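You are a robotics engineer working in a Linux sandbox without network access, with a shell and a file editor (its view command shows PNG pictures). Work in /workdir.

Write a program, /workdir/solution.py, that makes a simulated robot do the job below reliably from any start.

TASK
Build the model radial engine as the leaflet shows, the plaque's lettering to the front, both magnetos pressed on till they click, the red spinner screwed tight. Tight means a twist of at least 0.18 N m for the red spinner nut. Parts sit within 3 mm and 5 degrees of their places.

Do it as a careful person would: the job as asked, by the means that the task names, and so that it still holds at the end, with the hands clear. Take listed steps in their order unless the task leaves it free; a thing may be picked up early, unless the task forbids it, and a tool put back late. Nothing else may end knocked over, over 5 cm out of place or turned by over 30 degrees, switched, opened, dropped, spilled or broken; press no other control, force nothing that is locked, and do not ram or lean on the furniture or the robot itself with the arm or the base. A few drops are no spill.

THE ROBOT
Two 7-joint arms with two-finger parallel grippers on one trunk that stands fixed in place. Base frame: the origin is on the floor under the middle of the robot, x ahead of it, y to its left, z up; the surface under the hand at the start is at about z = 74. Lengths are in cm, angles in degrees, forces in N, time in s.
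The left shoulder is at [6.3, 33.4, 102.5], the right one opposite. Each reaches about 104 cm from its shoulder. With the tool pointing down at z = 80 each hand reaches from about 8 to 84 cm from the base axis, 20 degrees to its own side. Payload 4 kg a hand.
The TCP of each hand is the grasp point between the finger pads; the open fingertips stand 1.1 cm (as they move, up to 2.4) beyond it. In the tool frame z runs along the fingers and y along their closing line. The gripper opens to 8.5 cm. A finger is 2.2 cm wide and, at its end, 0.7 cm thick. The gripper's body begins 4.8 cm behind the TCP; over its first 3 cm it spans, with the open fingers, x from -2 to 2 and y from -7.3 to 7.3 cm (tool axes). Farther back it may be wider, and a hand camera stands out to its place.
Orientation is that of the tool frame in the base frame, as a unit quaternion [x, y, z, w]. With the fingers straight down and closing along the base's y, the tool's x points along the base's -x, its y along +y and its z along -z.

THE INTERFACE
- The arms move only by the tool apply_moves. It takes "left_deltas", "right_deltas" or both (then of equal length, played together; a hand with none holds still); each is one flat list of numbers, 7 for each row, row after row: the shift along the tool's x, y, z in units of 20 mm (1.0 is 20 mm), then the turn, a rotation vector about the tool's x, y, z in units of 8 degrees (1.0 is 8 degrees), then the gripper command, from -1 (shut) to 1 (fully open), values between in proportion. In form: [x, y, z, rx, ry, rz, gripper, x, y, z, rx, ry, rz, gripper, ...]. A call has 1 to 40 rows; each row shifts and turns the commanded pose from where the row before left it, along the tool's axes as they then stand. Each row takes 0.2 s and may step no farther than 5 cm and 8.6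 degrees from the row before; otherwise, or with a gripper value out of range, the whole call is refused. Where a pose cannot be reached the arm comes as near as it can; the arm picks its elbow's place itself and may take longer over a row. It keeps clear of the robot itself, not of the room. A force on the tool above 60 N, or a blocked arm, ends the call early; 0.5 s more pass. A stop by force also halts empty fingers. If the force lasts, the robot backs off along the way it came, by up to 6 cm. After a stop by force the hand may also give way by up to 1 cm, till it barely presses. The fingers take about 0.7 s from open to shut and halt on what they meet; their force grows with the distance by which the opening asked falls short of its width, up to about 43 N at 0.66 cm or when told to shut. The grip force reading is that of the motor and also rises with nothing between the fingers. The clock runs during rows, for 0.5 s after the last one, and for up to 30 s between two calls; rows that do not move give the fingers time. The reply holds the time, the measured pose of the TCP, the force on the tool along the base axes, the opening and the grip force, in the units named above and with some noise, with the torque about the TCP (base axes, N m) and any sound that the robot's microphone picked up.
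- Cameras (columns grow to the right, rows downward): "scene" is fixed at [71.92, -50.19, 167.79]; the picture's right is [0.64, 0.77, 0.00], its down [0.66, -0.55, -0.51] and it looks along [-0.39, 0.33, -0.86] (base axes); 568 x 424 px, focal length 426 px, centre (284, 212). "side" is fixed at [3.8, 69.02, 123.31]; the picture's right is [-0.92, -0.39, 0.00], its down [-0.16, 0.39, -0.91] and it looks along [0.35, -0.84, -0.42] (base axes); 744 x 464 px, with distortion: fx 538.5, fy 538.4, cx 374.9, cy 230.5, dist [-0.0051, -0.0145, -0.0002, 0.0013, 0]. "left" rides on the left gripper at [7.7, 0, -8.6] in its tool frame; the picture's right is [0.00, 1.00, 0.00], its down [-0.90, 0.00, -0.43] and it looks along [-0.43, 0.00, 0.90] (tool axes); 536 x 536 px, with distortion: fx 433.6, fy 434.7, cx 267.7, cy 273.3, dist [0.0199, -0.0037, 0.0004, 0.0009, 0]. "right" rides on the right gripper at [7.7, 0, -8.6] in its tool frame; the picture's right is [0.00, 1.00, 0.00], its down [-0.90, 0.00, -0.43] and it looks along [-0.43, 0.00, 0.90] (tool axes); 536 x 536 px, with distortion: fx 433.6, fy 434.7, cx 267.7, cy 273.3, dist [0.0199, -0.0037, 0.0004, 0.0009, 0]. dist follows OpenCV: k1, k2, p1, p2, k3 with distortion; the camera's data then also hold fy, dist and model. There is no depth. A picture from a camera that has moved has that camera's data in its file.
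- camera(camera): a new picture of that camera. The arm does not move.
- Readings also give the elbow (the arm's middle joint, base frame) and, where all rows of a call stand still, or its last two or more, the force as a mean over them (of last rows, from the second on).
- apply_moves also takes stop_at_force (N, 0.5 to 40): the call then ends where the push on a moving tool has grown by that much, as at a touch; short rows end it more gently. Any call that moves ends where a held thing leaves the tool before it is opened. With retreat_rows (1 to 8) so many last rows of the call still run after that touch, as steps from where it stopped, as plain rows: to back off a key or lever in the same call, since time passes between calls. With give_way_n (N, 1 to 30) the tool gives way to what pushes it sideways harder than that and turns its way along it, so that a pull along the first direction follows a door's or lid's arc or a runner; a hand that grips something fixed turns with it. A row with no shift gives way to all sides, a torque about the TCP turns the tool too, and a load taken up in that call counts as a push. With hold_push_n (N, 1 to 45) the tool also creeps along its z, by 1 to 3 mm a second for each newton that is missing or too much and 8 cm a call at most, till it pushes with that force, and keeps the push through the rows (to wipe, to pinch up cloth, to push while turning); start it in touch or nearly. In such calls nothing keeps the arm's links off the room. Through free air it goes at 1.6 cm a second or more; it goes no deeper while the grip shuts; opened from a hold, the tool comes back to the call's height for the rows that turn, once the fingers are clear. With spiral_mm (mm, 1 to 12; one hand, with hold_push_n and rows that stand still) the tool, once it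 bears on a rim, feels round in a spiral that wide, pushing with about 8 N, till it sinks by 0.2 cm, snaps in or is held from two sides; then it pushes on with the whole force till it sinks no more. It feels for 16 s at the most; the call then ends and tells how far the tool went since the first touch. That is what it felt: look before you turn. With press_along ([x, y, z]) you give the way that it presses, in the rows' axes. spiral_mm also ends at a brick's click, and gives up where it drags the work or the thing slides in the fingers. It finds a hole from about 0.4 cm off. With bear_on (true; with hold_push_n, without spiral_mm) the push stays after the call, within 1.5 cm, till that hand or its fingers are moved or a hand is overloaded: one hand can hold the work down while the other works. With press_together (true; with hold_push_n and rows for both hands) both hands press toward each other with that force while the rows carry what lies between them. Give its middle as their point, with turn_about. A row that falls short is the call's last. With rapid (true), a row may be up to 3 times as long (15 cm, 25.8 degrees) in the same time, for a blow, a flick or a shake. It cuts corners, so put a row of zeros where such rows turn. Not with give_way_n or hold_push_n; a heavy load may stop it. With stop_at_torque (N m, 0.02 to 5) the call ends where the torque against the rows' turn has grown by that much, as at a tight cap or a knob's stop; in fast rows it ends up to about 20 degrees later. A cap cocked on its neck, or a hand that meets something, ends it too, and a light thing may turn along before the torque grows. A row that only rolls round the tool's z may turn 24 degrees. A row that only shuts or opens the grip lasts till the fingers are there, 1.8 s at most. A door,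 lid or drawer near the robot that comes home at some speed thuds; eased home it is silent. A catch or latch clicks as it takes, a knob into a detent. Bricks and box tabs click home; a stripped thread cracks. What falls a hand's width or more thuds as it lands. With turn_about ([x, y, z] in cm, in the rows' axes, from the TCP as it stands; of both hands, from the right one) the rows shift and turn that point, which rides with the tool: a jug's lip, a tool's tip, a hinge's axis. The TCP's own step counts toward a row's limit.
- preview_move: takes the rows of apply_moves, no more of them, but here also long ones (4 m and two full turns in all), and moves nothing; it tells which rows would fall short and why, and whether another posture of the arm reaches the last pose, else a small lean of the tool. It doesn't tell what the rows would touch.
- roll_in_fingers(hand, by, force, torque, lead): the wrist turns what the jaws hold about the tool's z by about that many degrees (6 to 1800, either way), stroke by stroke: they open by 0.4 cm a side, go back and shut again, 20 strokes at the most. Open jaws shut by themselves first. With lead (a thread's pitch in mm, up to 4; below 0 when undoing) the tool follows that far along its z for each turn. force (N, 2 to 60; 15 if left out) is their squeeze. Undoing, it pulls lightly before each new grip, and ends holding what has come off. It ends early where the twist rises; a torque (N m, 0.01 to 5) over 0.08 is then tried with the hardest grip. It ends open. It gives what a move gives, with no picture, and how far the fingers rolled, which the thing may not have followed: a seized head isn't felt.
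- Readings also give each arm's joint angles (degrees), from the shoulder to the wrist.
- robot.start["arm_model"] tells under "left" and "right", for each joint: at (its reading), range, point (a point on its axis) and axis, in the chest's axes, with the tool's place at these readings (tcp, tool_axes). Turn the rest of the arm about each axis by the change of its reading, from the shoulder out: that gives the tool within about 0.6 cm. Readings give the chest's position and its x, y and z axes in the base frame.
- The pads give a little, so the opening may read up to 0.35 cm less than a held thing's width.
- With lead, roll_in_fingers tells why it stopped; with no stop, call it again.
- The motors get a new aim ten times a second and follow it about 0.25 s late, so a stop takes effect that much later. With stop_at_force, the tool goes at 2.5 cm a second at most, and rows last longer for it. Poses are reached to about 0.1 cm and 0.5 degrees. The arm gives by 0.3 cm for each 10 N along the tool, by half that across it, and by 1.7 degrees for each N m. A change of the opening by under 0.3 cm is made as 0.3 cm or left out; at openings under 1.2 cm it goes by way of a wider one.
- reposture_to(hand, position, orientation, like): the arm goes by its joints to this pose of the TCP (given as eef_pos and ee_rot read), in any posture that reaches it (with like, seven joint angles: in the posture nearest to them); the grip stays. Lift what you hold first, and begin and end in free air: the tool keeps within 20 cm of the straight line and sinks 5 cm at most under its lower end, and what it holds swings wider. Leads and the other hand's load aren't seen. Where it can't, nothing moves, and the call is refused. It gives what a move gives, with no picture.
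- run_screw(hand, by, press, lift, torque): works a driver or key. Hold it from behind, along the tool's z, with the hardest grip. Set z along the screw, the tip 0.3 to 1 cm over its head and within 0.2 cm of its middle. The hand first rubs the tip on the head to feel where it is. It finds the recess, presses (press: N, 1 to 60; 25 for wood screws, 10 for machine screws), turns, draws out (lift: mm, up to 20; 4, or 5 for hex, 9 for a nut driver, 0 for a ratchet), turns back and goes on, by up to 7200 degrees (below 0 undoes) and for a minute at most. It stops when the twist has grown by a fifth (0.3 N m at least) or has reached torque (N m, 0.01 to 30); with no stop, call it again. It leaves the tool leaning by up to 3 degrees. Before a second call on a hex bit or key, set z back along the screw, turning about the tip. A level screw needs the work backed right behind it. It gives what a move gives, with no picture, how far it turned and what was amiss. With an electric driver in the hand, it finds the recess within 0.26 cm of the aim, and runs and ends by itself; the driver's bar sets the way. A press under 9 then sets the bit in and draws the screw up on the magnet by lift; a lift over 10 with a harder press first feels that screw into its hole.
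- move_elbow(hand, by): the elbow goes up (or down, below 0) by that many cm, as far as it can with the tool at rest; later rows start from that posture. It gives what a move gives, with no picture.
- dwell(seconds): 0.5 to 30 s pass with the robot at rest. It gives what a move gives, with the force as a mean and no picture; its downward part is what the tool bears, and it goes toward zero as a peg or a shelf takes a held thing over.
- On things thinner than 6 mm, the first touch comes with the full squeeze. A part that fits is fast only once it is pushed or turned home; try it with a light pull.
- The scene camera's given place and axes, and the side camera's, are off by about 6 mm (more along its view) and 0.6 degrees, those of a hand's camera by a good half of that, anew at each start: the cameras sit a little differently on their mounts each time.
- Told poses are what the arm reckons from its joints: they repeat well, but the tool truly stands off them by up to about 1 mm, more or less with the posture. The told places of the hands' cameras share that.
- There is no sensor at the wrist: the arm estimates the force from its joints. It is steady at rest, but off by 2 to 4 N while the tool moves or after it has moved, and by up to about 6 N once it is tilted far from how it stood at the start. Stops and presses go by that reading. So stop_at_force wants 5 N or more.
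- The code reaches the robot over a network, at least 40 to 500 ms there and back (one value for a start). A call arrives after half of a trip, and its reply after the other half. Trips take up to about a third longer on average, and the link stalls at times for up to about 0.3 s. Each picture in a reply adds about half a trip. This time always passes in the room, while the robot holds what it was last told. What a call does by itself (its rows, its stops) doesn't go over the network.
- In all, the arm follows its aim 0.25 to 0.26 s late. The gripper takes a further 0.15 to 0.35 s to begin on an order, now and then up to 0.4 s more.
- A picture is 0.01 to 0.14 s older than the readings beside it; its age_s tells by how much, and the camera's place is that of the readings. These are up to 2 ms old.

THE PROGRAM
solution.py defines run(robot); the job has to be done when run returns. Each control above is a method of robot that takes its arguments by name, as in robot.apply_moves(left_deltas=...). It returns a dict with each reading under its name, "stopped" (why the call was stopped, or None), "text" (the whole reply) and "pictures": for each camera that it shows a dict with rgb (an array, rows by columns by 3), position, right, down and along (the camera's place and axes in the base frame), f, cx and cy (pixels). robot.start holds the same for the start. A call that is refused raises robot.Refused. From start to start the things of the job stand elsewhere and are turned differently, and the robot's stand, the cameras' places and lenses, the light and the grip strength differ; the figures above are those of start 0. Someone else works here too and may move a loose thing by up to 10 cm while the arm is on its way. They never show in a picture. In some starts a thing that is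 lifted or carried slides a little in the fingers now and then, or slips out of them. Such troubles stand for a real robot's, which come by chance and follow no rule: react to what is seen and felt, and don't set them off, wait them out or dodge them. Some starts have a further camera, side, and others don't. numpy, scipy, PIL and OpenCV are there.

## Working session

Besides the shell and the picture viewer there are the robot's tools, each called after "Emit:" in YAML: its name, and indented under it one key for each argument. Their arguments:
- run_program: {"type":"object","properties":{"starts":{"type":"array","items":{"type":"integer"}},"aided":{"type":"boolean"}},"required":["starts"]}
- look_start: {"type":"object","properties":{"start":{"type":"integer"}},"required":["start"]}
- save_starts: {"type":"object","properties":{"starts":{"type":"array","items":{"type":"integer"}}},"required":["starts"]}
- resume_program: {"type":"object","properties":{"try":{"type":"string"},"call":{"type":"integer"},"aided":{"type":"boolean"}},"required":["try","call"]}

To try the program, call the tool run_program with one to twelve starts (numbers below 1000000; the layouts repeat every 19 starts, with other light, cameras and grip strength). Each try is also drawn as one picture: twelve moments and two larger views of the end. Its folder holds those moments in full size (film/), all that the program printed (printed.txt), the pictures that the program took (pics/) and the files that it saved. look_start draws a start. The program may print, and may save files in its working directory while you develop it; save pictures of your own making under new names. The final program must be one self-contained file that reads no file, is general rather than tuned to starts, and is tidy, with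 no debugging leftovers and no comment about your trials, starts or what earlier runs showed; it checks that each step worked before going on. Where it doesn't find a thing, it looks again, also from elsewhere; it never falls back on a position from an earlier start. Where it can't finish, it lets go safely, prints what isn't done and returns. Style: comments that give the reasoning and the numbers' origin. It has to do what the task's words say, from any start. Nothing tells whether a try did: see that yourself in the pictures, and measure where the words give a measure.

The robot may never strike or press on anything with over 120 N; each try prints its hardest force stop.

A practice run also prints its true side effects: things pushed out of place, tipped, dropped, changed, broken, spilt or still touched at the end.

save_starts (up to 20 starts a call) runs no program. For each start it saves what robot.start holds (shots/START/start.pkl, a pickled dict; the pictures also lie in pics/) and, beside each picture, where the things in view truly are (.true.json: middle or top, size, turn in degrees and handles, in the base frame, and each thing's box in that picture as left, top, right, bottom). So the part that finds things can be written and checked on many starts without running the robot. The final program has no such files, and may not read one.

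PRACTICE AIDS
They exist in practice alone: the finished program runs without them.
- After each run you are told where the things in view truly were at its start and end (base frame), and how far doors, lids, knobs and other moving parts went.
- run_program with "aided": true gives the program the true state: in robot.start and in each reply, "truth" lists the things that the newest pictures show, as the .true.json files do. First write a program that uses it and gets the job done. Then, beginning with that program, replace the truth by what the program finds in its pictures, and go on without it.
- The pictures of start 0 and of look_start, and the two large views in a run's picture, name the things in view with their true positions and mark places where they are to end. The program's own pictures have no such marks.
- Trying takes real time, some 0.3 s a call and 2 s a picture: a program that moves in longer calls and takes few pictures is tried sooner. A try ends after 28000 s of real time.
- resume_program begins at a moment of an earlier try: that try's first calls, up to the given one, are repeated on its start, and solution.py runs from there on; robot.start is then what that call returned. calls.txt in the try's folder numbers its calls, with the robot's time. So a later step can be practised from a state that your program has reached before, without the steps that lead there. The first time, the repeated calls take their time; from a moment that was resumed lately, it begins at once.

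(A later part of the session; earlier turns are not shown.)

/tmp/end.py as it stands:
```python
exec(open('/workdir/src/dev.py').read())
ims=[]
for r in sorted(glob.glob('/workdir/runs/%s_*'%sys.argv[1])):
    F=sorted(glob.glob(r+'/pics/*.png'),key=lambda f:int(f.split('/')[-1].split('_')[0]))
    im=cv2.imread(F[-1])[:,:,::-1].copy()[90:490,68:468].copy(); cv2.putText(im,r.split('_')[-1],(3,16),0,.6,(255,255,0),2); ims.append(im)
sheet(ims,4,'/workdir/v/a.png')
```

```bash
cd /workdir; cat src/p40_find.py
```

```text
# ---------------------------------------------------------------------------
# Finding things whose place is not known
# ---------------------------------------------------------------------------


def rests(rolls, pitches=(0,)):
    """Ways to lie, as turns from upright."""
    return [rot(Y * pitch) @ rot(X * roll) for roll in rolls for pitch in pitches]


WASHER_RESTS = rests((0, 18, 36, 65, 90))  # flat, leaning on a board's edge, on its side
ROUND_RESTS = WASHER_RESTS + rests((107, 155, 180))
# For each thing: the colour that betrays it, the middle and radius of that patch, and the ways it may lie.
# Plainer things come later, when the others can no longer be taken for them.
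CLUES = {"stand": ("walnut", (2.4, 0, DECK), 7, rests([0])),
         "board": ("wood", (0, 0, BOARD), 11, rests([0])),
         "propeller": ("brown", (0, 0, 0.7), 1.4, rests((0, -30, 30))),
         "front cover": ("slate", (0, 0, 1.8), 3, rests((0, 180, -10, 10)) + rests([0], (-10, 10))),
         "spinner": ("red", (0, 0, 1.4), 1.3, ROUND_RESTS + rests((122, 138))),
         "cylinder": ("black", (2, 0, 0), 1.3, rests(range(0, 360, 45), (0, -18, 18)) + rests([0], [-90])),
         "magneto": ("maroon", (0, 0, 1.8), 0.8, ROUND_RESTS),
         "cam gear": ("brass", (0, 0, 0.7), 1.8, ROUND_RESTS),
         "plaque": ("brass", (0, 0, 1.4), 1.8, rests([0], (0, 90, -90))),
         "thrust collar": ("brass", (0, 0, 0.5), 1, WASHER_RESTS),
         "nose case": ("steel", (0, 0, 1.5), 1.3, ROUND_RESTS),
         "hub plate": ("steel", (0, 0, 0.5), 1.3, WASHER_RESTS)}
ROUND = ("spinner", "magneto", "cam gear", "thrust collar", "nose case", "hub plate")
SURE = 0.27  # true matches score 0.35 to 0.8, false ones less than 0.25


def bench_colour(views):
    """The colour of the pale bench top, which fills much of a survey picture, scaled to a mean of 1."""
    pixels = np.concatenate([view.tone[::6, ::6].reshape(-1, 3) for view in views])
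    pixels = pixels[(pixels.min(1) > np.percentile(pixels.min(1), 60)) & (pixels.max(1) < 250)]
    colour = np.median(np.r_[pixels / pixels.mean(1, keepdims=True), [np.ones(3)]], axis=0)
    return colour / colour.mean()


def front_edge(views):
    """The x at which the dark floor ends and the bench begins."""
    xs = np.arange(8, 60, 0.25)
    places = grid(xs, np.arange(-45, 45), [BENCH]).reshape(len(xs), -1, 3)
    dark, seen = 1.0, 1.0
    for view in views:
        uv = view.project(places)[0]
        dark, seen = dark + (sample(view.colour("black"), uv) * view.shows(uv)).sum(1), seen + view.shows(uv).sum(1)
    return xs[np.argmin((dark / seen)[4:] - (dark / seen)[:-4]) + 2]


def colour_match(shape, T, views, held=False):
    """The share of a shape's paint that the pictures show where it should be."""
    shares = []
    for view in views:
        at = view.tool @ T if held else T
        for colour, points in shape.sketch(apply(inv(at), view.camera[:3, 3]))[1]:
            uv = view.project(apply(at, points))[0]
            if view.shows(uv).any():
                shares.append(sample(view.colour(colour), uv[None, view.shows(uv)]).mean())
    return np.mean(shares) if shares else 0.0


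def merit(found):
    """Of two fits that score alike, the better is the one that accounts for more edges, or stands upright."""
    return found.score * found.size ** 0.35 * (1 + 0.12 * (found.T[2, 2] > 0.95))


def best_fit(shape, guesses, views, slack=FREE, reaches=(6, 5, 4, 3, 2, 2), held=False, likely=lambda T: 1):
    """The best of the fits from several guesses, scored by its edges and colours together."""
    fits = (fit(shape, T, views, slack, reaches, held) for T in guesses)
    return max((Fit(T, share * likely(T) * min(1, 0.4 + colour_match(shape, T, views, held)) / shape.crispness, size)
                for T, share, size in fits), key=merit)


def patches(name, views, allowed, ground=lambda places: BENCH + BOARD, step=0.3):
    """Places on the bench, likeliest first, where the thing's colour shows among corners or curves."""
    colour, _, radius, _ = CLUES[name]
    places = np.dstack(np.meshgrid(np.arange(8, 95, step), np.arange(-75, 70, step), [0.0], indexing="ij"))
    places[..., 2] = ground(places) + 0.9
    total, count = 0, 0.3
    for view in views:
        uv = view.project(places)[0]
        weight = view.shows(uv) * unit(view.camera[:3, 3] - places)[..., 2] ** 6 * 10  # steep views see best
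        cue = sample(view.colour(colour), uv)
        if radius < 5:
            edges = [cv2.GaussianBlur(sample(worth, uv) / np.float32(255), (0, 0), radius / step * 0.7)
                     for worth in view.edges(1)]
            cue = cue * np.sort(edges, axis=0)[2]  # a small part has edges in most directions, a board's rim in few
        total, count = total + weight * cue, count + weight
    inner, outer = (cv2.GaussianBlur(total / count * allowed(places), (0, 0), k * radius / step) for k in (0.7, 1.6))
    strength = inner - outer * (radius < 5)
    peaks = (strength == ndimage.maximum_filter(strength, 9)) & (strength > 0.1 * strength.max() + 1e-3)
    return places[peaks][np.argsort(-strength[peaks])]


def guesses(name, shape, place, views, grounds):
    """Slide sketches of the thing over the pictures round a place, in every way that it may lie; best first."""
    _, middle, radius, ways = CLUES[name]
    step = 0.22 + 0.06 * radius
    shifts = grid(*[np.arange(-6, 7) * step] * 2, [0])
    size = norm(shape.hull[:, :2] - middle[:2], axis=1).max()
    slides = [view.index(view.project(place + shifts)[0] - view.project(place)[0])[:, None] for view in views]
    found = []
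    for way in ways:
        yaws = [0] if name in ROUND and abs(way[2, 2]) > 0.99 else span(0, 360, np.degrees(1.7 * step / size))[1:]
        for yaw, ground in itertools.product(yaws, grounds):
            height = ground - ((shape.hull - middle) @ way[2]).min()
            T = pose([*place[:2], height], rot(UP * yaw) @ way) @ pose(-np.array(middle))
            score = 0.03 * len(views) * (way[2, 2] > 0.999)  # most things stand upright
            for view, slide in zip(views, slides):
                rows, paints = shape.sketch(apply(inv(T), view.camera[:3, 3]))
                _, uv, _, normal, weight = view.trace(rows, T)
                maps = view.edges(round(0.7 * step * view.focal[0] / norm(place - view.camera[:3, 3])))
                direction = np.round(bearing(normal) / 22.5).astype(int) % 8
                worth = maps.take(slide + view.index(uv) + direction * maps[0].size, mode="clip")
                score = score + worth @ weight / (weight.sum() + 5) / 255
                for colour, points in paints:
                    pixels = slide + view.index(view.project(apply(T, points))[0])
                    score = score + 0.3 * view.colour(colour).take(pixels, mode="clip").mean(1) / len(paints)
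            found.append((score.max(), shifted(T, shifts[score.argmax()])))
    return [T for _, T in sorted(found, key=lambda guess: -guess[0])]


class Thing:
    """A shape at a pose; doubtful if it was only just recognised."""

    def __init__(self, name, T, shape=None, doubtful=False):
        self.name, self.T, self.shape, self.doubtful = name, T, shape or SHAPES[name], doubtful
        self.tried = []  # tool poses with which it could not be picked up

    @property
    def middle(self):
        return apply(self.T, self.shape.middle)

    @property
    def hull(self):
        return apply(self.T, self.shape.hull)

    @property
    def tilt(self):
        return angle(self.T[:3, 2], UP)

    def distance(self, points):
        return self.shape.distance_at(self.T, points)


class Bench:
    """What is known of the bench and of the things on it."""

    def __init__(self, front):
        self.front = front  # x of the bench's front edge
        self.stand = Thing("stand", None, stand_shape())  # its shape takes in each part that is fitted
        self.boards, self.fixtures, self.loose = [], [], []
        self.seats = {name: list(seats) for name, seats in SEATS.items()}  # those that are still empty
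        self.overhead = [drum(1.5, 3, 6.5), drum(4.1, 7, CASE_TOP)]  # what may hide a loose part, in the stand's frame
        self.phantoms = []  # places where a close look did not bear out a far one
        self.least = SURE  # the score from which a far look earns a close one

    def fill(self, name, seat):
        """Note that a part is on this seat."""
        shape = BLADES if name == "propeller" else SHAPES[name]
        self.seats[name] = [other for other in self.seats[name] if other is not seat]
        self.least = SURE
        self.stand.shape.add(shape, seat, drawn=name != "cylinder")
        if seat[2, 3] > GROOVE_TOP:
            self.overhead.append(apply(seat, shape.hull))

    def unobstructed(self, views, height=BENCH):
        """The views less the parts of the engine that may hide a thing at this height."""
        hulls = list(self.overhead) if height < BENCH + 7 else []
        if height < BENCH + SHAFT_TOP:
            hulls.append(drum(0.42, max(height - BENCH, CASE_TOP), SHAFT_TOP))
        return [view.without(apply(self.stand.T, hull) for hull in hulls) for view in views]

    def under_engine(self, thing):
        """Whether it is within a finger's room of the cylinders, which reach 9 cm from the shaft."""
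        return norm((thing.middle - self.stand.T[:3, 3])[:2]) < 12

    def but(self, thing):
        """The bench as it would be without the thing."""
        bench = copy.copy(self)
        bench.loose = [other for other in self.loose if other is not thing]
        return bench

    def ground(self, points):
        """The height of the bench, board or stand's deck under each point."""
        level = points * [1, 1, 0] + UP * (BENCH + BOARD / 2)
        heights = [(board.distance(level) < 0) * BOARD for board in self.boards]
        return BENCH + np.max(heights + [(STAND.distance_at(self.stand.T, level) < 0) * DECK], axis=0)

    def height(self, shape, T):
        """How far the shape's lowest point is over the ground."""
        points = apply(T, shape.hull)
        inward = points + 0.25 * unit(apply(T, shape.middle) - points)  # it may touch the side of a board
        return (points[:, 2] - self.ground(inward)).min()

    def room(self, points, but=None):
        """Each point's distance from the nearest thing."""
        things = [self.stand, *self.fixtures, *self.loose]
        return np.min([thing.distance(points) for thing in things if thing is not but], axis=0)

    def beyond(self, points):
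        """How far each point is behind, to the left of and to the right of the boards."""
        corners = np.concatenate([board.hull for board in self.boards])
        low, high = corners.min(0), corners.max(0)
        return points[..., 0] - high[0], points[..., 1] - high[1], low[1] - points[..., 1]

    def seeing(self, place, radius, views):
        """The three nearest views that show the place with this much around it."""
        def distance(view):
            return norm(view.camera[:3, 3] - place)

        def shows_it(view):
            return view.shows(view.project(place)[0], min(radius * view.focal[0] / distance(view), 90))
        return sorted(filter(shows_it, views), key=distance)[:3]

    def find_big(self, name, shape, views, most_views):
        """Fits of the stand or a board, best first."""
        fits = []
        for place in patches(name, views, lambda places: places[..., 0] > self.front + 1)[:4]:
            seeing = self.seeing(place, 11, views)[:most_views]
            # Where much of it is hidden, its middle may be well off that of the patch.
            for near in [place, *(place + 5.5 * flat(np.arange(0, 360, 60)))] if seeing else []:
                poses = guesses(name, shape, near, seeing, [BENCH])[:8]
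                fits.append(best_fit(shape, poses, seeing, LEVEL, (12, 9, 7, 5, 4, 3, 2, 2)))
                if any(found.score > 1.5 * SURE for found in fits):
                    break
        return sorted(fits, key=lambda found: -found.score)

    def find_fixture(self, name, places, yaws, views):
        """Slide the thing's lines over the pictures, at these places and turns. Where it fits, the hands keep off."""
        shape, scores = SHAPES[name], []
        for yaw in yaws:
            points, runs = np.split(shape.edges[::3, :6], 2, axis=1) @ rot(UP * -yaw)
            points, score, count = places[:, None] + points, 0, 20
            for view in views:
                uv, maps = view.project(points)[0], view.edges(4)
                direction = np.round(bearing(view.project(points + 0.1 * runs)[0] - uv) / 22.5 + 4).astype(int) % 8
                worth = maps.take(view.index(uv) + direction * maps[0].size, mode="clip") / 255
                score, count = score + (worth * view.shows(uv)).sum(1), count + view.shows(uv).sum(1)
            scores.append((score - 0.35 * count) / np.sqrt(count))  # by chance, a sample is worth less than 0.35
        best = zip(*np.unravel_index(np.argsort(scores, axis=None)[-12:], np.shape(scores)))
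        found = max((fit(shape, pose(places[k], rot(UP * yaws[i])), views, (1, 1, 0.02, 1e-3, 1e-3, 2), (7, 5, 4, 3, 2))
                     for i, k in best), key=merit)
        if found.score > SURE:
            self.fixtures.append(Thing(name, found.T))

    def find_fixtures(self, views):
        """The tub stands at the back, to the left of the boards, and the leaflet behind them."""
        places = grid(self.front + np.arange(30, 60, 0.7), np.arange(-30, 85, 0.7), [BENCH])
        behind, left, right = self.beyond(places)
        self.find_fixture("tub", places[np.abs(left - 19) < 7], [0], views)
        at_the_back = (np.abs(behind - 7) < 6) & (np.abs(left - right) < 36)
        self.find_fixture("leaflet", places[at_the_back], span(-18, 18, 2), views)

    def identify(self, name, place, views, known=None):
        """The best fit of a part round this place; it should rest on the ground, and outside the other things."""
        shape, others = SHAPES[name], [thing for thing in [self.stand, *self.loose] if thing is not known]

        def likely(T):
            core = apply(T, (shape.hull + shape.middle) / 2)
            resting = 0.6 + 0.4 / (1 + (self.height(shape, T) / 0.45) ** 4) if T[2, 3] < BENCH + 7 else 1
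            alone = all(other.distance(core).min() > -0.1 for other in others)
            return resting * alone * (1 if len(views) > 1 else 0.75)  # a single picture is easily matched by chance
        grounds = np.unique(self.ground(place + flat(np.arange(0, 360, 45.0)) * 2.5))
        poses = guesses(name, shape, place, views, grounds)[:8] + ([known.T] if known else [])
        found = best_fit(shape, poses, views, likely=likely)
        if found.score < 0.4 * SURE:
            return found
        # It may have settled on the wrong one of two edges that run side by side.
        ways, top = flat(np.arange(0, 360, 90)), pose(shape.middle + shape.half * UP)
        poses = [shifted(found.T, 0.25 * way) for way in ways]
        poses += [turned(found.T @ top, 11 * way) @ inv(top) for way in ways if known and name in ROUND]
        return best_fit(shape, [found.T, *poses], views, likely=likely)

    def missing(self, name):
        """How many parts of this kind are still needed and not known."""
        return len(self.seats.get(name, ())) - sum(thing.name == name for thing in self.loose)

    def find_missing(self, views, stray):
        """Add the parts that are needed and not yet known, up to this far behind the boards."""
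        def allowed(places):
            behind, left, right = self.beyond(places)
            near = (behind < stray) & (np.maximum(left, right) < stray + 6)
            return near & (places[..., 0] > self.front) & (self.room(places) > 0.6)
        known = [thing.hull for thing in self.loose + self.fixtures if thing.name != "rails"]
        views = [view.without(known) for view in self.unobstructed(views)]
        for name in CLUES:
            missing, fits = self.missing(name), []
            for place in patches(name, views, allowed, self.ground)[:missing + 4] if missing > 0 else []:
                seeing = self.seeing(place, 2.5, views)
                if seeing:
                    fits.append(self.identify(name, place, seeing))
                good = sum(found.score > 1.5 * SURE for found in fits)
                if CLUES[name][0] != "steel" and good >= missing + (missing > 1):
                    break  # steel is too common a colour to stop at the first good match
            for T, score, _ in sorted(fits, key=merit, reverse=True):
                thing = Thing(name, T, doubtful=score < 1.4 * SURE)
                phantom = thing.doubtful and any(norm(thing.middle - place) < 1.5 for place in self.phantoms)
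                if self.missing(name) and score > self.least and not phantom and self.room(thing.middle[None])[0] > 0.5:
                    self.loose.append(thing)
```

```bash
cd /workdir; for s in 1914 1918; do echo == $s; grep -e PRINT -e ' plan ' -e lettering -e identify -e ' found' -e check_seated runs/025_start$s/trace.txt | cut -c1-200; done
```

```text
== 1914
68 146s  found propeller 0.80 ; front cover 0.60 ; spinner 0.70 ; cylinder 0.55 0.52 0.51 0.47 0.49 0.46 0.48 0.11 ; magneto 0.55 0.51 0.15 ; cam gear 0.39 0.14 ; plaque 0.66 0.15 ; thrust collar 0.56
68 146s  plan plaque [66.02 24.84 76.17] tilt 0 left c1.4 w5.6 lean 6>5 held [-0.88 -0.    2.87]  seat [10.08  0.  ]
78 200s     identify 0.55/410 [-0.02  0.05  0.01] tilt 0 h -0.09
78 200s     lettering 0.052314218
78 200s     lettering 0.013763974
78 200s  plan plaque [66.01 24.89 76.18] tilt 0 left c2.2 w5.6 lean 5>5 held [ 0.52 -0.    2.87]  seat [10.08  0.  ]
88 230s PRINT plaque: INJECTED release
101 258s  found plaque 0.68
112 284s  found 
122 306s  found 
133 332s  found plaque 0.70
150 363s  found plaque 0.70
150 363s PRINT plaque: it is not to be seen
166 394s  found 
176 418s  found 
186 441s  found plaque 0.66
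203 472s  found plaque 0.65
203 472s PRINT plaque: it is not to be seen
203 472s PRINT Stopped: the plaque could not be fitted. Not fitted: 1 plaque, 7 cylinder, 1 cam gear, 1 front cover, 2 magneto, 1 nose case, 1 thrust collar, 1 propeller, 1 hub plate, 1 spinner.
== 1918
67 138s  found propeller 0.95 ; front cover 0.75 ; spinner 0.70 ; cylinder 0.50 0.47 0.46 0.48 0.45 0.43 0.43 0.11 ; magneto 0.63 0.63 0.16 ; cam gear 0.49 ; plaque 0.62 0.11 ; thrust collar 0.65 ; no
67 138s  plan plaque [52.2   8.08 76.18] tilt 0 right c1.3 w5.6 lean 5>6 held [-0.18  0.    2.87]  seat [10.08  0.  ]
77 195s     identify 0.65/397 [-0.03  0.04 -0.07] tilt 0 h -0.16
77 195s     lettering 0.08074269
77 195s     lettering 0.012399279
77 195s  plan plaque [52.16  8.11 76.11] tilt 0 right c1.3 w5.6 lean 6>6 held [-0.18  0.    2.87]  seat [10.08  0.  ]
86 221s PRINT plaque: INJECTED release
100 254s  found plaque 0.79
100 254s  plan plaque [47.94 13.14 74.95] tilt 89 left c3.9 w5.6 lean 0>0 held [1.7  0.   1.98]  RELAY plaque [43.25 14.5  75.09] tilt 89
110 279s     identify 0.72/493 [ 0.03  0.03 -0.01] tilt 88 h -0.22
110 279s     lettering 0.014511231
110 279s     lettering 0.022
110 279s     lettering 0.022
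110 279s     lettering 0.022
110 279s  plan cylinder [45.03  7.04 76.25] tilt 0 left c2.5 w2.3 lean 11>12 held [1.93 0.   2.02]  RELAY cylinder [32.75 -5.   75.36] tilt 0
110 279s  plan cylinder [45.03  7.04 76.25] tilt 0 left c2.5 w2.3 lean 11>12 held [1.93 0.   2.02]  RELAY cylinder [32.75 -5.   75.36] tilt 0
116 301s     identify 0.45/644 [-0.08 -0.05  0.13] tilt 2 h 0.02
116 301s  plan plaque [47.9  13.08 75.1 ] tilt 90 right c6.8 w5.6 lean 42>-47 held [0.2  0.   3.08]  RELAY plaque [ 32.75 -14.    75.35] tilt 0
116 301s  plan plaque [47.9  13.08 75.1 ] tilt 90 right c6.8 w5.6 lean 42>-47 held [0.2  0.   3.08]  RELAY plaque [ 32.75 -14.    75.35] tilt 0
126 328s     identify 0.73/493 [ 0.05  0.14 -0.14] tilt 89 h -0.12
126 328s     lettering 0.0099373
126 328s     lettering 0.022
126 328s     lettering 0.022
126 328s     lettering 0.022
126 328s  plan plaque [47.95 13.22 74.97] tilt 89 left c3.8 w5.6 lean 0>0 held [1.7  0.   1.98]  RELAY plaque [43.25 14.5  75.08] tilt 89
126 328s  plan plaque [47.95 13.22 74.97] tilt 89 left c3.8 w5.6 lean 0>0 held [1.7  0.   1.98]  RELAY plaque [43.25 14.5  75.08] tilt 89
136 356s     identify 0.67/470 [-0.02 -0.08  0.05] tilt 90 h -0.07
136 356s     lettering 0.022
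136 356s     lettering 0.0062005348
136 356s     lettering 0.022
136 356s     lettering 0.022
136 356s  plan plaque [47.93 13.14 75.02] tilt 90 left c3.8 w5.6 lean 0>0 held [-1.7  -0.    1.98]  RELAY plaque [41.75 13.   75.09] tilt 90
143 380s PRINT plaque: the fingers shut to 0.0 cm
149 401s  plan plaque [47.93 13.14 75.02] tilt 90 left c4.4 w5.6 lean -30>-30 held [-0.41 -0.    2.79]  RELAY plaque [41.75 13.   75.09] tilt 90
158 422s     identify 0.71/474 [ 0.18  0.54 -0.01] tilt 91 h -0.12
158 422s     lettering 0.006984894
158 422s     lettering 0.022
158 422s     lettering 0.022
158 422s     lettering 0.022
158 422s  plan plaque [48.11 13.68 75.01] tilt 91 left c4.4 w5.6 lean -31>-31 held [-0.41 -0.    2.79]  RELAY plaque [43.25 14.5  75.12] tilt 91
173 467s  plan plaque [43.22 14.49 75.03] tilt 91 left c5.4 w5.6 lean 43>-47 held [0.2  0.   3.08]  RELAY plaque [43.25 14.5  76.25] tilt 0
182 490s     identify 0.71/499 [-0.02  0.01 -0.05] tilt 87 h -0.18
182 490s     lettering 0.022
182 490s     lettering 0.007635147
182 490s     lettering 0.022
182 490s     lettering 0.022
182 490s  plan plaque [43.2  14.5  74.98] tilt 87 left c4.2 w5.6 lean -4>-4 held [-0.99 -0.    2.16]  RELAY plaque [41.75 13.   75.16] tilt 87
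188 514s PRINT plaque: the fingers shut to 0.0 cm
194 537s  plan plaque [43.19 14.5  74.98] tilt 87 left c5.0 w5.6 lean -4>-4 held [-0.99 -0.    2.16]  RELAY plaque [41.75 13.   75.16] tilt 87
203 558s     identify 0.72/494 [ 0.76 -1.25 -0.07] tilt 88 h -0.18
203 558s     lettering 0.022
203 558s     lettering 0.008292066
203 558s     lettering 0.022
203 558s     lettering 0.022
203 558s  plan plaque [43.96 13.25 74.91] tilt 88 left c5.0 w5.6 lean 1>1 held [-2.4  -0.    1.98]  RELAY plaque [43.25 14.5  75.1 ] tilt 88
218 603s  plan plaque [43.19 14.48 75.04] tilt 88 left c5.2 w5.6 lean -46>42 held [-0.08 -0.    3.21]  RELAY plaque [43.25 14.5  76.25] tilt 0
228 628s     identify 0.69/493 [ 0.02  0.08 -0.06] tilt 90 h -0.11
228 628s     lettering 0.024960386
228 628s     lettering 0.022
228 628s     lettering 0.024494613
228 628s     lettering 0.007239878
228 628s  plan plaque [43.21 14.56 74.98] tilt 90 left c4.2 w5.6 lean 0>0 held [ 1.   -0.    1.98]  RELAY plaque [41.75 13.   75.09] tilt 90
235 654s PRINT plaque: the fingers shut to 0.0 cm
241 674s  plan plaque [43.22 14.56 74.98] tilt 90 left c5.0 w5.6 lean 0>0 held [ 1.   -0.    1.98]  RELAY plaque [41.75 13.   75.1 ] tilt 90
250 694s     identify 0.67/493 [-0.6  -1.2   0.01] tilt 88 h -0.16
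250 694s     lettering 0.022
250 694s     lettering 0.0038827497
250 694s     lettering 0.022
250 694s     lettering 0.022
250 694s  plan plaque [42.62 13.36 74.99] tilt 88 left c4.6 w5.6 lean -1>-1 held [1.7  0.   1.98]  RELAY plaque [43.25 14.5  75.15] tilt 88
257 720s PRINT plaque: the fingers shut to 0.0 cm
263 740s  plan cylinder [45.04  7.03 76.26] tilt 1 left c2.5 w2.3 lean 12>12 held [1.93 0.   2.02]  RELAY cylinder [32.75 -5.   75.36] tilt 0
268 754s     identify 0.52/635 [-0.02  0.   -0.03] tilt 0 h -0.05
268 754s  plan cylinder [45.02  7.03 76.21] tilt 0 left c2.5 w2.3 lean 11>12 held [1.93 0.   2.02]  RELAY cylinder [32.75 -5.   75.36] tilt 0
283 802s  plan cylinder [38.53 21.78 76.29] tilt 0 left c3.7 w2.3 lean 18>17 held [1.87 0.   2.22]  RELAY cylinder [ 32.75 -15.5   75.36] tilt 0
289 819s     identify 0.48/700 [-0.01  0.   -0.08] tilt 0 h -0.05
289 819s  plan cylinder [38.52 21.78 76.21] tilt 0 left c3.7 w2.3 lean 18>17 held [1.87 0.   2.22]  RELAY cylinder [ 32.75 -15.5   75.36] tilt 0
304 866s  plan cylinder [44.9  22.53 76.24] tilt 1 right c6.3 w2.5 lean 18>17 held [3.9  0.   2.87]  RELAY cylinder [ 40.25 -44.    76.26] tilt 0
310 888s     identify 0.55/677 [-0.03  0.06  0.01] tilt 0 h -0.02
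310 888s  plan cylinder [44.88 22.59 76.24] tilt 0 right c6.3 w2.5 lean 17>17 held [3.9  0.   2.87]  RELAY cylinder [ 40.25 -44.    76.26] tilt 0
334 956s     identify 0.68/494 [-0.78 -1.45  0.01] tilt 89 h -0.10
334 956s     lettering 0.003117495
334 956s     lettering 0.022
334 956s     lettering 0.022
334 956s     lettering 0.022
334 956s  plan plaque [41.84 11.9  75.  ] tilt 89 left c4.4 w5.6 lean -41>47 held [-0.2  -0.    3.08]  RELAY plaque [41.75 17.5  76.25] tilt 0
350 1004s  plan plaque [41.74 17.55 76.23] tilt 0 left c1.6 w5.6 lean 0>0 held [ 0.   -0.    2.88]  seat [10.08  0.  ]
360 1028s     identify 0.52/412 [-0.05  0.01 -0.06] tilt 0 h -0.10
360 1028s     lettering 0.0071387207
360 1028s     lettering 0.020312803
360 1028s  plan plaque [41.7  17.57 76.2 ] tilt 0 left c1.6 w5.6 lean 0>0 held [ 0.   -0.    2.88]  seat [10.08  0.  ]
386 1097s     check_seated 0.53/315 [-0.04  0.02 -0.01  0.04  0.07 -0.04]
386 1097s     check_seated 0.54/315 [-0.09  0.06 -0.03  0.9   1.19 -0.04]
386 1097s PRINT The engine is built.
```

```bash
cd /workdir; cat src/dev.py; OMP_NUM_THREADS=1 python3 /tmp/end.py 025
```

```text
import glob,json,sys,time,pickle,os
sys.path.insert(0,'/workdir/src')
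from util import load,sheet,tri,onz
for _f in sorted(glob.glob('/workdir/src/p[0-9]*.py')): exec(compile(open(_f).read(),_f,'exec'))
from scipy.optimize import least_squares
np.set_printoptions(precision=3,suppress=True,linewidth=170)
def draw(view,shape,T,zoom=4,half=None,dots=True):
    rows=shape.contours(apply(inv(T),view.camera[:3,3])); _,uv,_,n,w=view.trace(rows,T)
    c=(uv.min(0)+uv.max(0))/2; h=half or int(np.ptp(uv,axis=0).max()/2+12)
    if zoom>20: zoom=zoom/(2*h)
    M=np.array([[zoom,0,(h-c[0])*zoom],[0,zoom,(h-c[1])*zoom]],float); S=int(round(2*h*zoom))
    im=cv2.warpAffine(view.rgb,M,(S,S),flags=cv2.INTER_CUBIC)
    if dots:
      for p,ww in zip(uv@M[:,:2].T+M[:,2],w):
        if ww>0: cv2.circle(im,tuple((p*8).round().astype(int)),5,(0,255,0),-1,cv2.LINE_8,3)
    return im
def ortho(view,T,xs,ys,res=.02):
    x=np.arange(*xs,res); y=np.arange(*ys,res)[::-1]
    P=np.stack([*np.meshgrid(x,y),np.zeros((len(y),len(x)))],-1)
    uv=view.project(apply(T,P))[0].astype(np.float32)
    return cv2.remap(view.rgb,uv[...,0],uv[...,1],cv2.INTER_CUBIC)
def ticks(im,xs,ys,res,step=.5):
    im=im.copy()
    for x in np.arange(np.ceil(xs[0]/step)*step,xs[1],step):
        for y in np.arange(np.ceil(ys[0]/step)*step,ys[1],step):
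            p=(int(round((x-xs[0])/res)),int(round(im.shape[0]-1-(y-ys[0])/res)))
            cv2.circle(im,p,2 if abs(x)+abs(y)<1e-6 else 1,(255,0,0) if abs(x-round(x))+abs(y-round(y))<1e-6 else (0,255,0),-1)
    return im
def loadrun(d):
    L=json.load(open(d+'/log.json')); F=[f for f in sorted(glob.glob(d+'/pics/*.png'),key=lambda f:int(f.split('/')[-1].split('_')[0])) if '/000_' not in f]
    M={'left':Mount(),'right':Mount()}
    class Lazy(dict):
        def __missing__(l,k): l['view']=View(load(l['file']),M[l['side']],np.array(l['T']),l['gap']); return l['view']
    return [Lazy(l,file=f) for l,f in zip(L,F[-len(L):])],M
def tune(build,par,free,items,rounds=4,slack=FREE,calibrate=False,reaches=(3,2,2)):
    """items: list of [T,views]; joint GN on shape params with poses (and mounts) marginalised"""
    for it in range(rounds):
        sh=build(**par); dS=[build(**{**par,k:par[k]+1e-4}) for k in free]
        H=np.eye(len(free))*20; g=np.zeros(len(free)); sc=[]
        for item in items:
            item[0],s,_=fit(sh,item[0],item[1],slack,reaches,calibrate=calibrate); sc.append(s); T=item[0]
            Js,os_,ws=[],[],[]
            for v in item[1]:
                eye=apply(inv(T),v.camera[:3,3]); rows=sh.outlines(eye); vis=(rows[:,6]>0)&sh.unhidden(rows[:,:3],eye); rows=rows[vis]
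                P,uv,local,n,w=v.trace(rows,T); o,worth=v.nearest_edges(uv,n,reaches[0] if it<rounds-2 else 2)
                ic=np.c_[n,-(n*local[:,:2]/local[:,2:]).sum(1)]*v.focal[0]/local[:,2:]; iw=ic@v.camera[:3,:3].T
                Jp=np.stack([(np.clip((d[vis,:3]-rows[:,:3])/1e-4,-3,3)@T[:3,:3].T*iw).sum(1) if len(d)==len(vis) else 0*o for d in (d.outlines(eye) for d in dS)],1)
                Js.append(np.c_[Jp,iw,np.radians(np.cross(P-T[:3,3],iw)),-ic,-np.radians(np.cross(local,ic))]); os_.append(o); ws.append(w*worth/(1+(o/(2 if it<rounds-2 else 1))**2)**2)
            J=np.concatenate(Js);o=np.concatenate(os_);w=np.concatenate(ws);k=len(free)
            A=(J.T*w)@J+np.diag(np.r_[np.zeros(k),np.array([*slack,*((.35,)*6 if calibrate else (1e-5,)*6)],float)**-2]); b=(J.T*w)@o
            H+=A[:k,:k]-A[:k,k:]@np.linalg.solve(A[k:,k:],A[k:,:k]); g+=b[:k]-A[:k,k:]@np.linalg.solve(A[k:,k:],b[k:])
        d=np.linalg.solve(H,g)
        for k_,x in zip(free,d): par[k_]=round(float(par[k_]+x),3)
    print(np.round(sc,2),par)
    return par
NAMES={'engine cylinder':'cylinder','brass plaque':'plaque','wooden propeller':'propeller'}
def truepose(t):
    n=NAMES.get(t['name'],t['name']); c=np.array(t['centre'],float)
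    if n=='engine stand': return n,pose([*(c-2.4*flat(t['yaw']-90))[:2],74],rot(UP*(t['yaw']-90)))
    if n=='cylinder': return n,pose(c,rot(UP*t['yaw']))@pose([-2.98,0,-.15])
    return n,pose([*c[:2],t['foot_top_z'][0]],rot(UP*(t['yaw']-90)))
def calibrated(d):
    L,M=loadrun(d); S={}
    for side in M:
        ls=[l for l in L if l['tag']=='stand' and l['side']==side]
        if not ls: continue
        S[side]=fit(STAND,truepose(ls[-1]['truth'][0])[1],[l['view'] for l in ls],(1,1,.03,.001,.001,5),(14,12,10,8,8,6,6,5,4,3,3,2,2),calibrate=True)
        sv=[l['view'] for l in L if l['tag']=='survey' and l['side']==side]
        if sv: M[side].white=bench_colour(sv)
    return L,M,S
DATA=sorted(glob.glob('/workdir/runs/00[67]_*'))

os.system('rm -f /workdir/v/a.png')
def d6(A,B):
    D=inv(A)@B; return np.r_[D[:3,3],rotvec(D)]
import inspect,re
def params(f): return {k:p.default for k,p in inspect.signature(f).parameters.items() if p.default is not inspect._empty}
def freeze(f,par):
    p='/workdir/src/p20_parts.py'; s=open(p).read()
    s=re.sub(r'def %s\(.*\):'%f.__name__,'def %s(%s):'%(f.__name__,', '.join('%s=%s'%kv for kv in par.items())),s); open(p,'w').write(s)
def sub(p,a,b):
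    p='/workdir/src/'+p; p=glob.glob(p+'*')[0]; s=open(p).read(); assert s.count(a)==1,(p,a,s.count(a)); open(p,'w').write(s.replace(a,b))
def loadstate(d,n=None):
    L,M=loadrun(d); fs=sorted(glob.glob(d+'/state_*.pkl'),key=lambda f:int(f.split('_')[-1][:-4])); st=pickle.load(open(fs[0] if n is None else [f for f in fs if int(f.split('_')[-1][:-4])<=n][-1],'rb'))
    class R: start=pickle.load(open('/workdir/shots/0/start.pkl','rb'))
    R.start.setdefault('text',''); job=Job(R)
    for h in job.hands: h.mount=M[h.side]
    src=open('/workdir/src/log.py').read(); exec(src[src.index('def restore'):src.index('RESUME=None')],globals()); restore(job,st)
    return L,job
```

View /workdir/v/a.png

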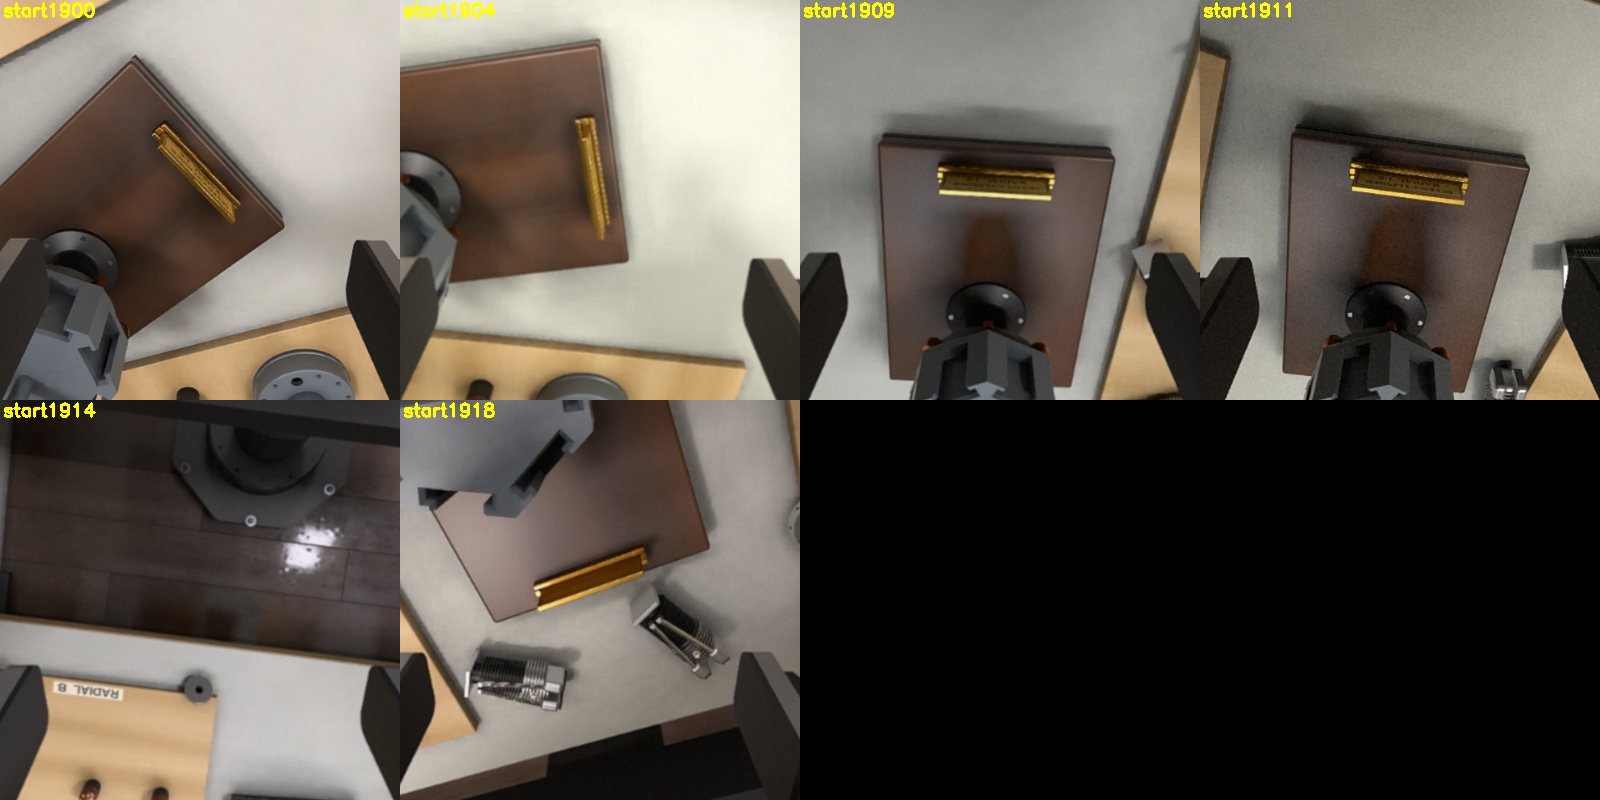

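```bash
cd /workdir; cat src/p20_parts.py | sed -n 1,253p
```

```text
# ---------------------------------------------------------------------------
# The kit and the gripper. Sizes are measured on calibrated close-up pictures.
# ---------------------------------------------------------------------------

BENCH = 74.0  # the bench top, as the task states
BOARD = 0.9  # thickness of the two wooden boards on which the kit is laid out

# The stand's frame: origin on the bench under the shaft, x toward the plaque, z up.
DECK, GROOVE_X, GROOVE_TOP = 1.73, 10.08, 2.6  # the wooden base, and the plaque's groove on it
CASE_TOP, CASE_FACE, SLOT_BACK = 10.54, 3.68, 2.97  # the crankcase's height; how far out its faces and slots lie
SLOTS = 180 + np.arange(7) * 360 / 7  # bearings of the cylinders' slots
STUD_Y, STUD_TOP, SHAFT_TOP = 2.57, 13.27, 19.9  # the magnetos' studs, and the shaft
BORE = 0.415  # radius of the parts' holes for the 8 mm shaft


def fingertip(gap):
    """How far the fingertips stand beyond the TCP: they swing on 5.7 cm links, from 1.1 (open) to 2.4 (shut)."""
    return np.sqrt(5.715 ** 2 - (gap / 2 - 0.55) ** 2) - 3.27


def finger_boxes(gap, margin=0.0):
    """Corners of boxes around each finger's pad, its backing and its joint, in the tool's frame."""
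    tip = fingertip(gap)
    pieces = (1.1, 0.7, 0, 3.8), (1.1, 1.35, 0.7, 4), (1.4, 3.1, 4, 5.5)  # half width, thickness, from, to
    return [grid([-wide - margin, wide + margin], [side * (gap / 2 - margin), side * (gap / 2 + thick + margin)],
                 [tip - high, tip - low + margin])
            for side in (-1, 1) for wide, thick, low, high in pieces]


def stand_shape():
    """The base with its groove, the seven-sided crankcase with its slots on a post, the shaft and the two studs."""
    s = Shape(0.2)
    s.box([-6.5, 11.3], [-6.5, 6.5], [0, DECK])
    for z in (0, DECK):
        s.loop([(-6.5, -6.5, z), (11.3, -6.5, z), (11.3, 6.5, z), (-6.5, 6.5, z)], spacing=0.5)
    s.box([GROOVE_X - 0.5, GROOVE_X + 0.5], [-3.15, 3.15], [DECK, GROOVE_TOP])
    for x, y in ((0.21, 2.85), (0.49, 3.15)):
        s.loop([(GROOVE_X + i * x, j * y, GROOVE_TOP) for i, j in ((-1, -1), (1, -1), (1, 1), (-1, 1))], spacing=0.3)
    corner = CASE_FACE * np.tan(np.pi / 7)
    half = [(SLOT_BACK, 1.17), (3.51, 1.17), (3.51, 0.87), (CASE_FACE, 0.87), (CASE_FACE, corner)]
    face = [(x, -y, CASE_TOP) for x, y in half[-2::-1]] + [(x, y, CASE_TOP) for x, y in half]
    s.loop(np.concatenate([apply(turn(UP * a), face) for a in SLOTS]))
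    for a in SLOTS:
        for end in ((CASE_FACE, -corner, 7.5), (CASE_FACE, corner, CASE_TOP)):
            s.line(*apply(turn(UP * a), [end, (CASE_FACE, corner, 7.5)]), spacing=0.3)
    s.solids.append(lambda p: np.maximum((p @ flat(SLOTS).T).max(-1) - CASE_FACE,
                                         np.maximum(p[..., 2] - CASE_TOP, 7.5 - p[..., 2])))
    s.lathe([(2.4, DECK), (2.4, 2.1), (1.5, 2.2), (1.5, 6.4), (3.2, 6.5), (3.2, 7.5)], weight=0)
    for y, top in ((0, SHAFT_TOP), (-STUD_Y, STUD_TOP), (STUD_Y, STUD_TOP)):
        s.lathe([(0.4, CASE_TOP), (0.4, top - 0.25), (0.29, top)], pose(Y * y))
        s.ring(0.29, top, pose(Y * y))
    s.paint_rings("slate", [(1.5, CASE_TOP), (2.5, CASE_TOP)])
    s.paint("walnut", grid(span(-5.7, 10.5, 1.5), span(-5.7, 5.7, 1.5), [DECK]))
    s.paint("brass", grid([GROOVE_X - 0.35, GROOVE_X + 0.35], span(-3, 3, 0.5), [GROOVE_TOP]))
    return s


def board_shape():
    s = Shape(0.7)
    s.box([-14.95, 14.95], [-12.95, 12.95], [0, BOARD], 0, (1, 0.3))
    s.paint("wood", grid(span(-14, 14, 4), span(-12, 12, 4), [BOARD]))
    return s


def tub_shape():
    """The tub of rags beside the kit, of which only the rim shows well."""
    s = Shape(0.7)
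    s.box([-20.2, 20.2], [-14.2, 14.2], [0, 8.7])
    s.loop([np.sign(flat(corner + 45)) * [17, 11, 0] + 3 * flat(corner + a) + UP * 8.8
            for corner in range(0, 360, 90) for a in range(0, 91, 15)])
    return s


def leaflet_shape():
    """An A3 sheet that leans back by 30 degrees from the y axis, with the printed lines between its steps."""
    s, sheet = Shape(1.0), turn(Y * 30)
    corners = apply(sheet, [(0, -21, 0), (0, 21, 0), (0, 21, 29.7), (0, -21, 29.7)])
    s.loop(corners)
    for ends in [grid([0], [-20, 20], [z]) for z in (9.7, 18.6)] + [grid([0], [y], [1, 27]) for y in (-4, 12.1)]:
        s.line(*apply(sheet, ends), 0.5)
    s.enclose(corners)
    s.solids.append(lambda p: np.maximum(most(np.abs(p - s.middle) - s.half), -p @ sheet[:3, 0]))
    return s


def plain_box(xs, ys, zs):
    s = Shape()
    s.box(xs, ys, zs)
    return s


def drum(radius, low, high):
    """Corners round an upright cylinder."""
    return np.concatenate([flat(np.arange(0, 360, 30.0)) * radius + UP * z for z in span(low, high, 2)])


def cylinder_shape():
    """Origin in the back of the flange, x along the barrel, the push rods toward z."""
    s = Shape(0.14)
    s.box([0, 0.225], [-0.971, 0.971], [-1.256, 1.256], 0, (2, 2))
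    axis, fins, head_end = turn(Y * 90), 1.134, 4.804
    s.lathe([(0.661, 0.225), (0.661, 0.816)], axis, weight=0.5)
    s.lathe([(fins, 0.816), (fins, 3.42)], axis, weight=0.6)  # the fins make a ragged outline
    s.lathe([(1.269, 3.42), (1.269, head_end)], axis, weight=0.6)
    s.ring(fins, 0.816, axis, 0.4)
    for side in (-1, 1):
        s.box([head_end, 5.846], [side * 0.332, side * 1.121], [-0.472, 1.442], 0.255, (0.8, 0))  # rocker box
        s.box([5.846, 6.005], [side * 0.454, side * 1.008], [-0.26, 1.227], 0.04, (1.2, 0))  # its dark lid
        s.box([0.768, 0.948], [side * 0.127, side * 0.402], [0.9, 1.45], 0.03, (1.2, 0))  # tappet
        foot, rod = np.array([0.948, side * 0.294, 1.293]), np.array([3.856, side * 0.436, 0.032])
        s.lathe([(0.123, 0), (0.123, norm(rod))], pose(foot, rot(swing(UP, rod))))
    s.paint_rings("black", [(fins, x) for x in (1.1, 1.7, 2.3, 2.9)], axis)
    s.paint("steel", np.r_[grid([5.1, 5.3, 5.5], [-0.85, -0.6, 0.6, 0.85], [-0.472, 1.442]),
                           grid([5.1, 5.5], [-1.121, 1.121], [0, 0.5, 1])])
    return s


def plaque_shape():
    """Origin in the middle of its lower edge, the lettering toward x."""
    s = Shape(0.2)
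    s.crispness = 0.8  # its faces mirror the ground
    s.box([-0.15, 0.15], [-2.8, 2.8], [0, 2.7])
    for x, y in grid([-0.15, 0.15], [-2.8, 2.8]):
        s.line((x, y, 0.3), (x, y, 2.7), 2)
        s.line((x, 0, 2.7), (x, y, 2.7))
        s.line((x, 0, 0), (x, y, 0), 0.2)  # mostly hidden by rails or groove
        s.line((0, y, 2.7), (0.6 * x, y, 2.7), 1.5, 0.05)
    s.paint("brass", grid([-0.15, 0.15], span(-2.5, 2.5, 0.5), [1.3, 1.9, 2.5]))
    s.paint("brass", grid([0], span(-2.6, 2.6, 0.3), [2.7]))
    return s


def turned_shape(profile, rings, paints, bore=BORE):
    """A round part: origin in the middle of its foot. Rings and paints are given as (radius, z)."""
    s = Shape()
    s.lathe(profile, bore=bore)
    for ring in rings:
        s.ring(*ring)
    if bore:
        s.ring(bore, 0, weight=2)
        s.ring(bore, profile[-1][1], weight=2)
    for colour, places in paints.items():
        s.paint_rings(colour, places)
    return s


def washer_shape(radius, height, colour):
    middle, rims = (radius + BORE) / 2, [(radius, 0), (radius, height)]
    painted = [(middle, 0), (middle, height)] + [(radius, height / 2)] * (colour == "brass")
    return turned_shape(rims, rims, {colour: painted})


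def gear_shape():
    profile = [(1.89, 0), (1.89, 0.77), (0.78, 0.78), (0.78, 1.4)]
    s = turned_shape(profile, profile[2:], {"brass": [(1.0, 0.77), (1.5, 0.77), (0.6, 1.4), (1.2, 0)]})
    for rim in profile[:2]:
        s.ring(*rim, weight=0.4)  # the teeth make a ragged outline
    return s


def cover_shape():
    profile = [(3.6, 0), (3.6, 0.3), (3.43, 0.31), (3.43, 1.83), (1.47, 1.84), (1.47, 2.8)]
    s = turned_shape(profile, profile[:1] + profile[3:], {"slate": [(1.0, 2.8), (2.0, 1.83), (3.2, 1.83), (3.2, 0)]})
    for y in (-STUD_Y, STUD_Y):
        s.ring(0.41, 1.83, pose(Y * y), 2)
    return s


def nose_shape():
    profile = [(1.5, 0), (1.5, 0.87), (1.09, 2.2)]
    return turned_shape(profile, profile[::2], {"steel": [(0.72, 2.2), (1.0, 0)]})


def magneto_shape():
    profile = [(0.9, 0), (0.9, 1.54), (0.86, 1.55), (0.86, 1.99), (0.65, 2.125), (0.2, 2.2)]
    paints = {"black": [(0.9, 0.4), (0.9, 0.9)], "maroon": [(0.3, 2.2), (0.86, 1.99), (0.86, 1.6)]}
    return turned_shape(profile, profile[:2] + profile[3:4], paints, 0)


def spinner_shape():
    band = [(1.368, 0), (1.368, 0.9)]
    dome = [(1.353, 0.91), (1.321, 1.4), (1.231, 1.85), (1.09, 2.25),
            (0.887, 2.6), (0.627, 2.9), (0.389, 3.1), (0.05, 3.2)]
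    s = turned_shape(band + dome, [band[0], (0.4, 0)], {"red": dome[:-1] + [(1.368, 0.3), (1.0, 0)]}, 0)
    s.dome(band + dome[:1])
    s.dome(dome)
    return s


def propeller_shape():
    """The blades lie along y."""
    s = washer_shape(1.4, 1.4, "brown")
    s.crispness = 0.6  # rounded wood on wood
    # Along a blade: distance from the hub, half the width, and how far one edge rises and the other sinks.
    stations = [(1.4, 0.71, 0.32), (3.2, 0.75, 0.5), (6.5, 1.14, 0.54),
                (10.5, 0.97, 0.25), (11.8, 0.68, 0.2), (12.5, 0.15, 0)]
    for side in (-1, 1):
        for edge in (-1, 1):
            rim = [(side * edge * wide, side * y, 0.71 - edge * rise) for y, wide, rise in stations]
            s.enclose(rim)
            for a, b in zip(rim, rim[1:]):
                s.line(a, b, 0.7, 0.4)
        s.paint("brown", grid([-0.3, 0.3], side * span(2, 11, 0.7), [0.9]))
        s.paint("yellow", grid([-0.25, 0, 0.25], side * span(11.55, 12.05, 0.15), [0.9]))
    s.solids.append(lambda p: np.maximum(most(np.abs(p - UP * 0.7) - [0.9, 12.5, 0.2]), 0.5 - np.abs(p[..., 1])))
    return s


# The parts in the leaflet's order, with their seats in the stand's frame.
SEATS = {"plaque": [pose([GROOVE_X, 0, 1.95])],
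         "cylinder": [turn(UP * a) @ pose([3.12, 0, 9.2]) for a in SLOTS],
         "cam gear": [pose(UP * 10.56)],
         "front cover": [pose(UP * 10.56)],
         "magneto": [pose([0, y, 12.36]) for y in (-STUD_Y, STUD_Y)],
         "nose case": [pose(UP * 13.36)],
         "thrust collar": [pose(UP * 15.56)],
         "propeller": [pose(UP * 16.56)],
         "hub plate": [pose(UP * 17.96)],
         "spinner": [pose(UP * 18.76)]}
STAND = stand_shape()
RAILS = plain_box([-0.75, 0.75], [-1.9, 1.9], [0, 0.9])  # the plaque is laid out upright between two rails
BLADES = plain_box([-1.2, 1.2], [-12.5, 12.5], [-1, 1.25])  # the room that the hands leave the fitted propeller
SHAPES = {"board": board_shape(), "tub": tub_shape(), "leaflet": leaflet_shape(),
          "plaque": plaque_shape(), "cylinder": cylinder_shape(), "cam gear": gear_shape(),
          "front cover": cover_shape(), "magneto": magneto_shape(), "nose case": nose_shape(),
          "thrust collar": washer_shape(1.0, 1.0, "brass"), "propeller": propeller_shape(),
          "hub plate": washer_shape(1.4, 0.8, "steel"), "spinner": spinner_shape()}


def box_points(corners, step):
    """Points on the faces of an upright box."""
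    low, high = corners.min(0), corners.max(0)
    points = grid(*(span(a, b, step) for a, b in zip(low, high)))
    return points[(np.isclose(points, low) | np.isclose(points, high)).any(1)]


# The hand behind its fingers, in the tool's frame: these boxes, and rings round the wrist.
BODY_BOXES = (([-2, 2], [-6.3, 6.3], [-9.5, -6]),  # knuckles
              ([-2, 2], [-5.3, 5.3], [-6, -4.75]),  # palm
              ([-5.4, -2.7], [-1.6, 1.6], [-12, -8.3]),  # box opposite the camera
              ([6.3, 9.5], [-1.4, 1.4], [-11.5, -8.4]),  # camera
              ([3.5, 6.5], [-0.5, 0.5], [-12, -10.4]),  # its stalk
              ([3.5, 7.8], [-4.5, 4.5], [-16.5, -14.2]))  # white sensor head
BODY = np.concatenate([box_points(grid(*box), 1.0) for box in BODY_BOXES]
                      + [3.9 * flat(np.arange(0, 360, 20.0)) - UP * z for z in (10.2, 12, 14, 17, 20, 24, 28)])


@functools.lru_cache(None)
def hand_points(shut, wide):
    """Points on the open fingers, on the tips of the shut ones, and last on the body."""
    fingers = [box_points(corners, 0.55) for corners in finger_boxes(wide)]
    tips = np.concatenate([box_points(corners, 0.4) for corners in finger_boxes(shut)])
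    return np.concatenate([*fingers, tips[tips[:, 2] > fingertip(shut) - 0.8], BODY])
```

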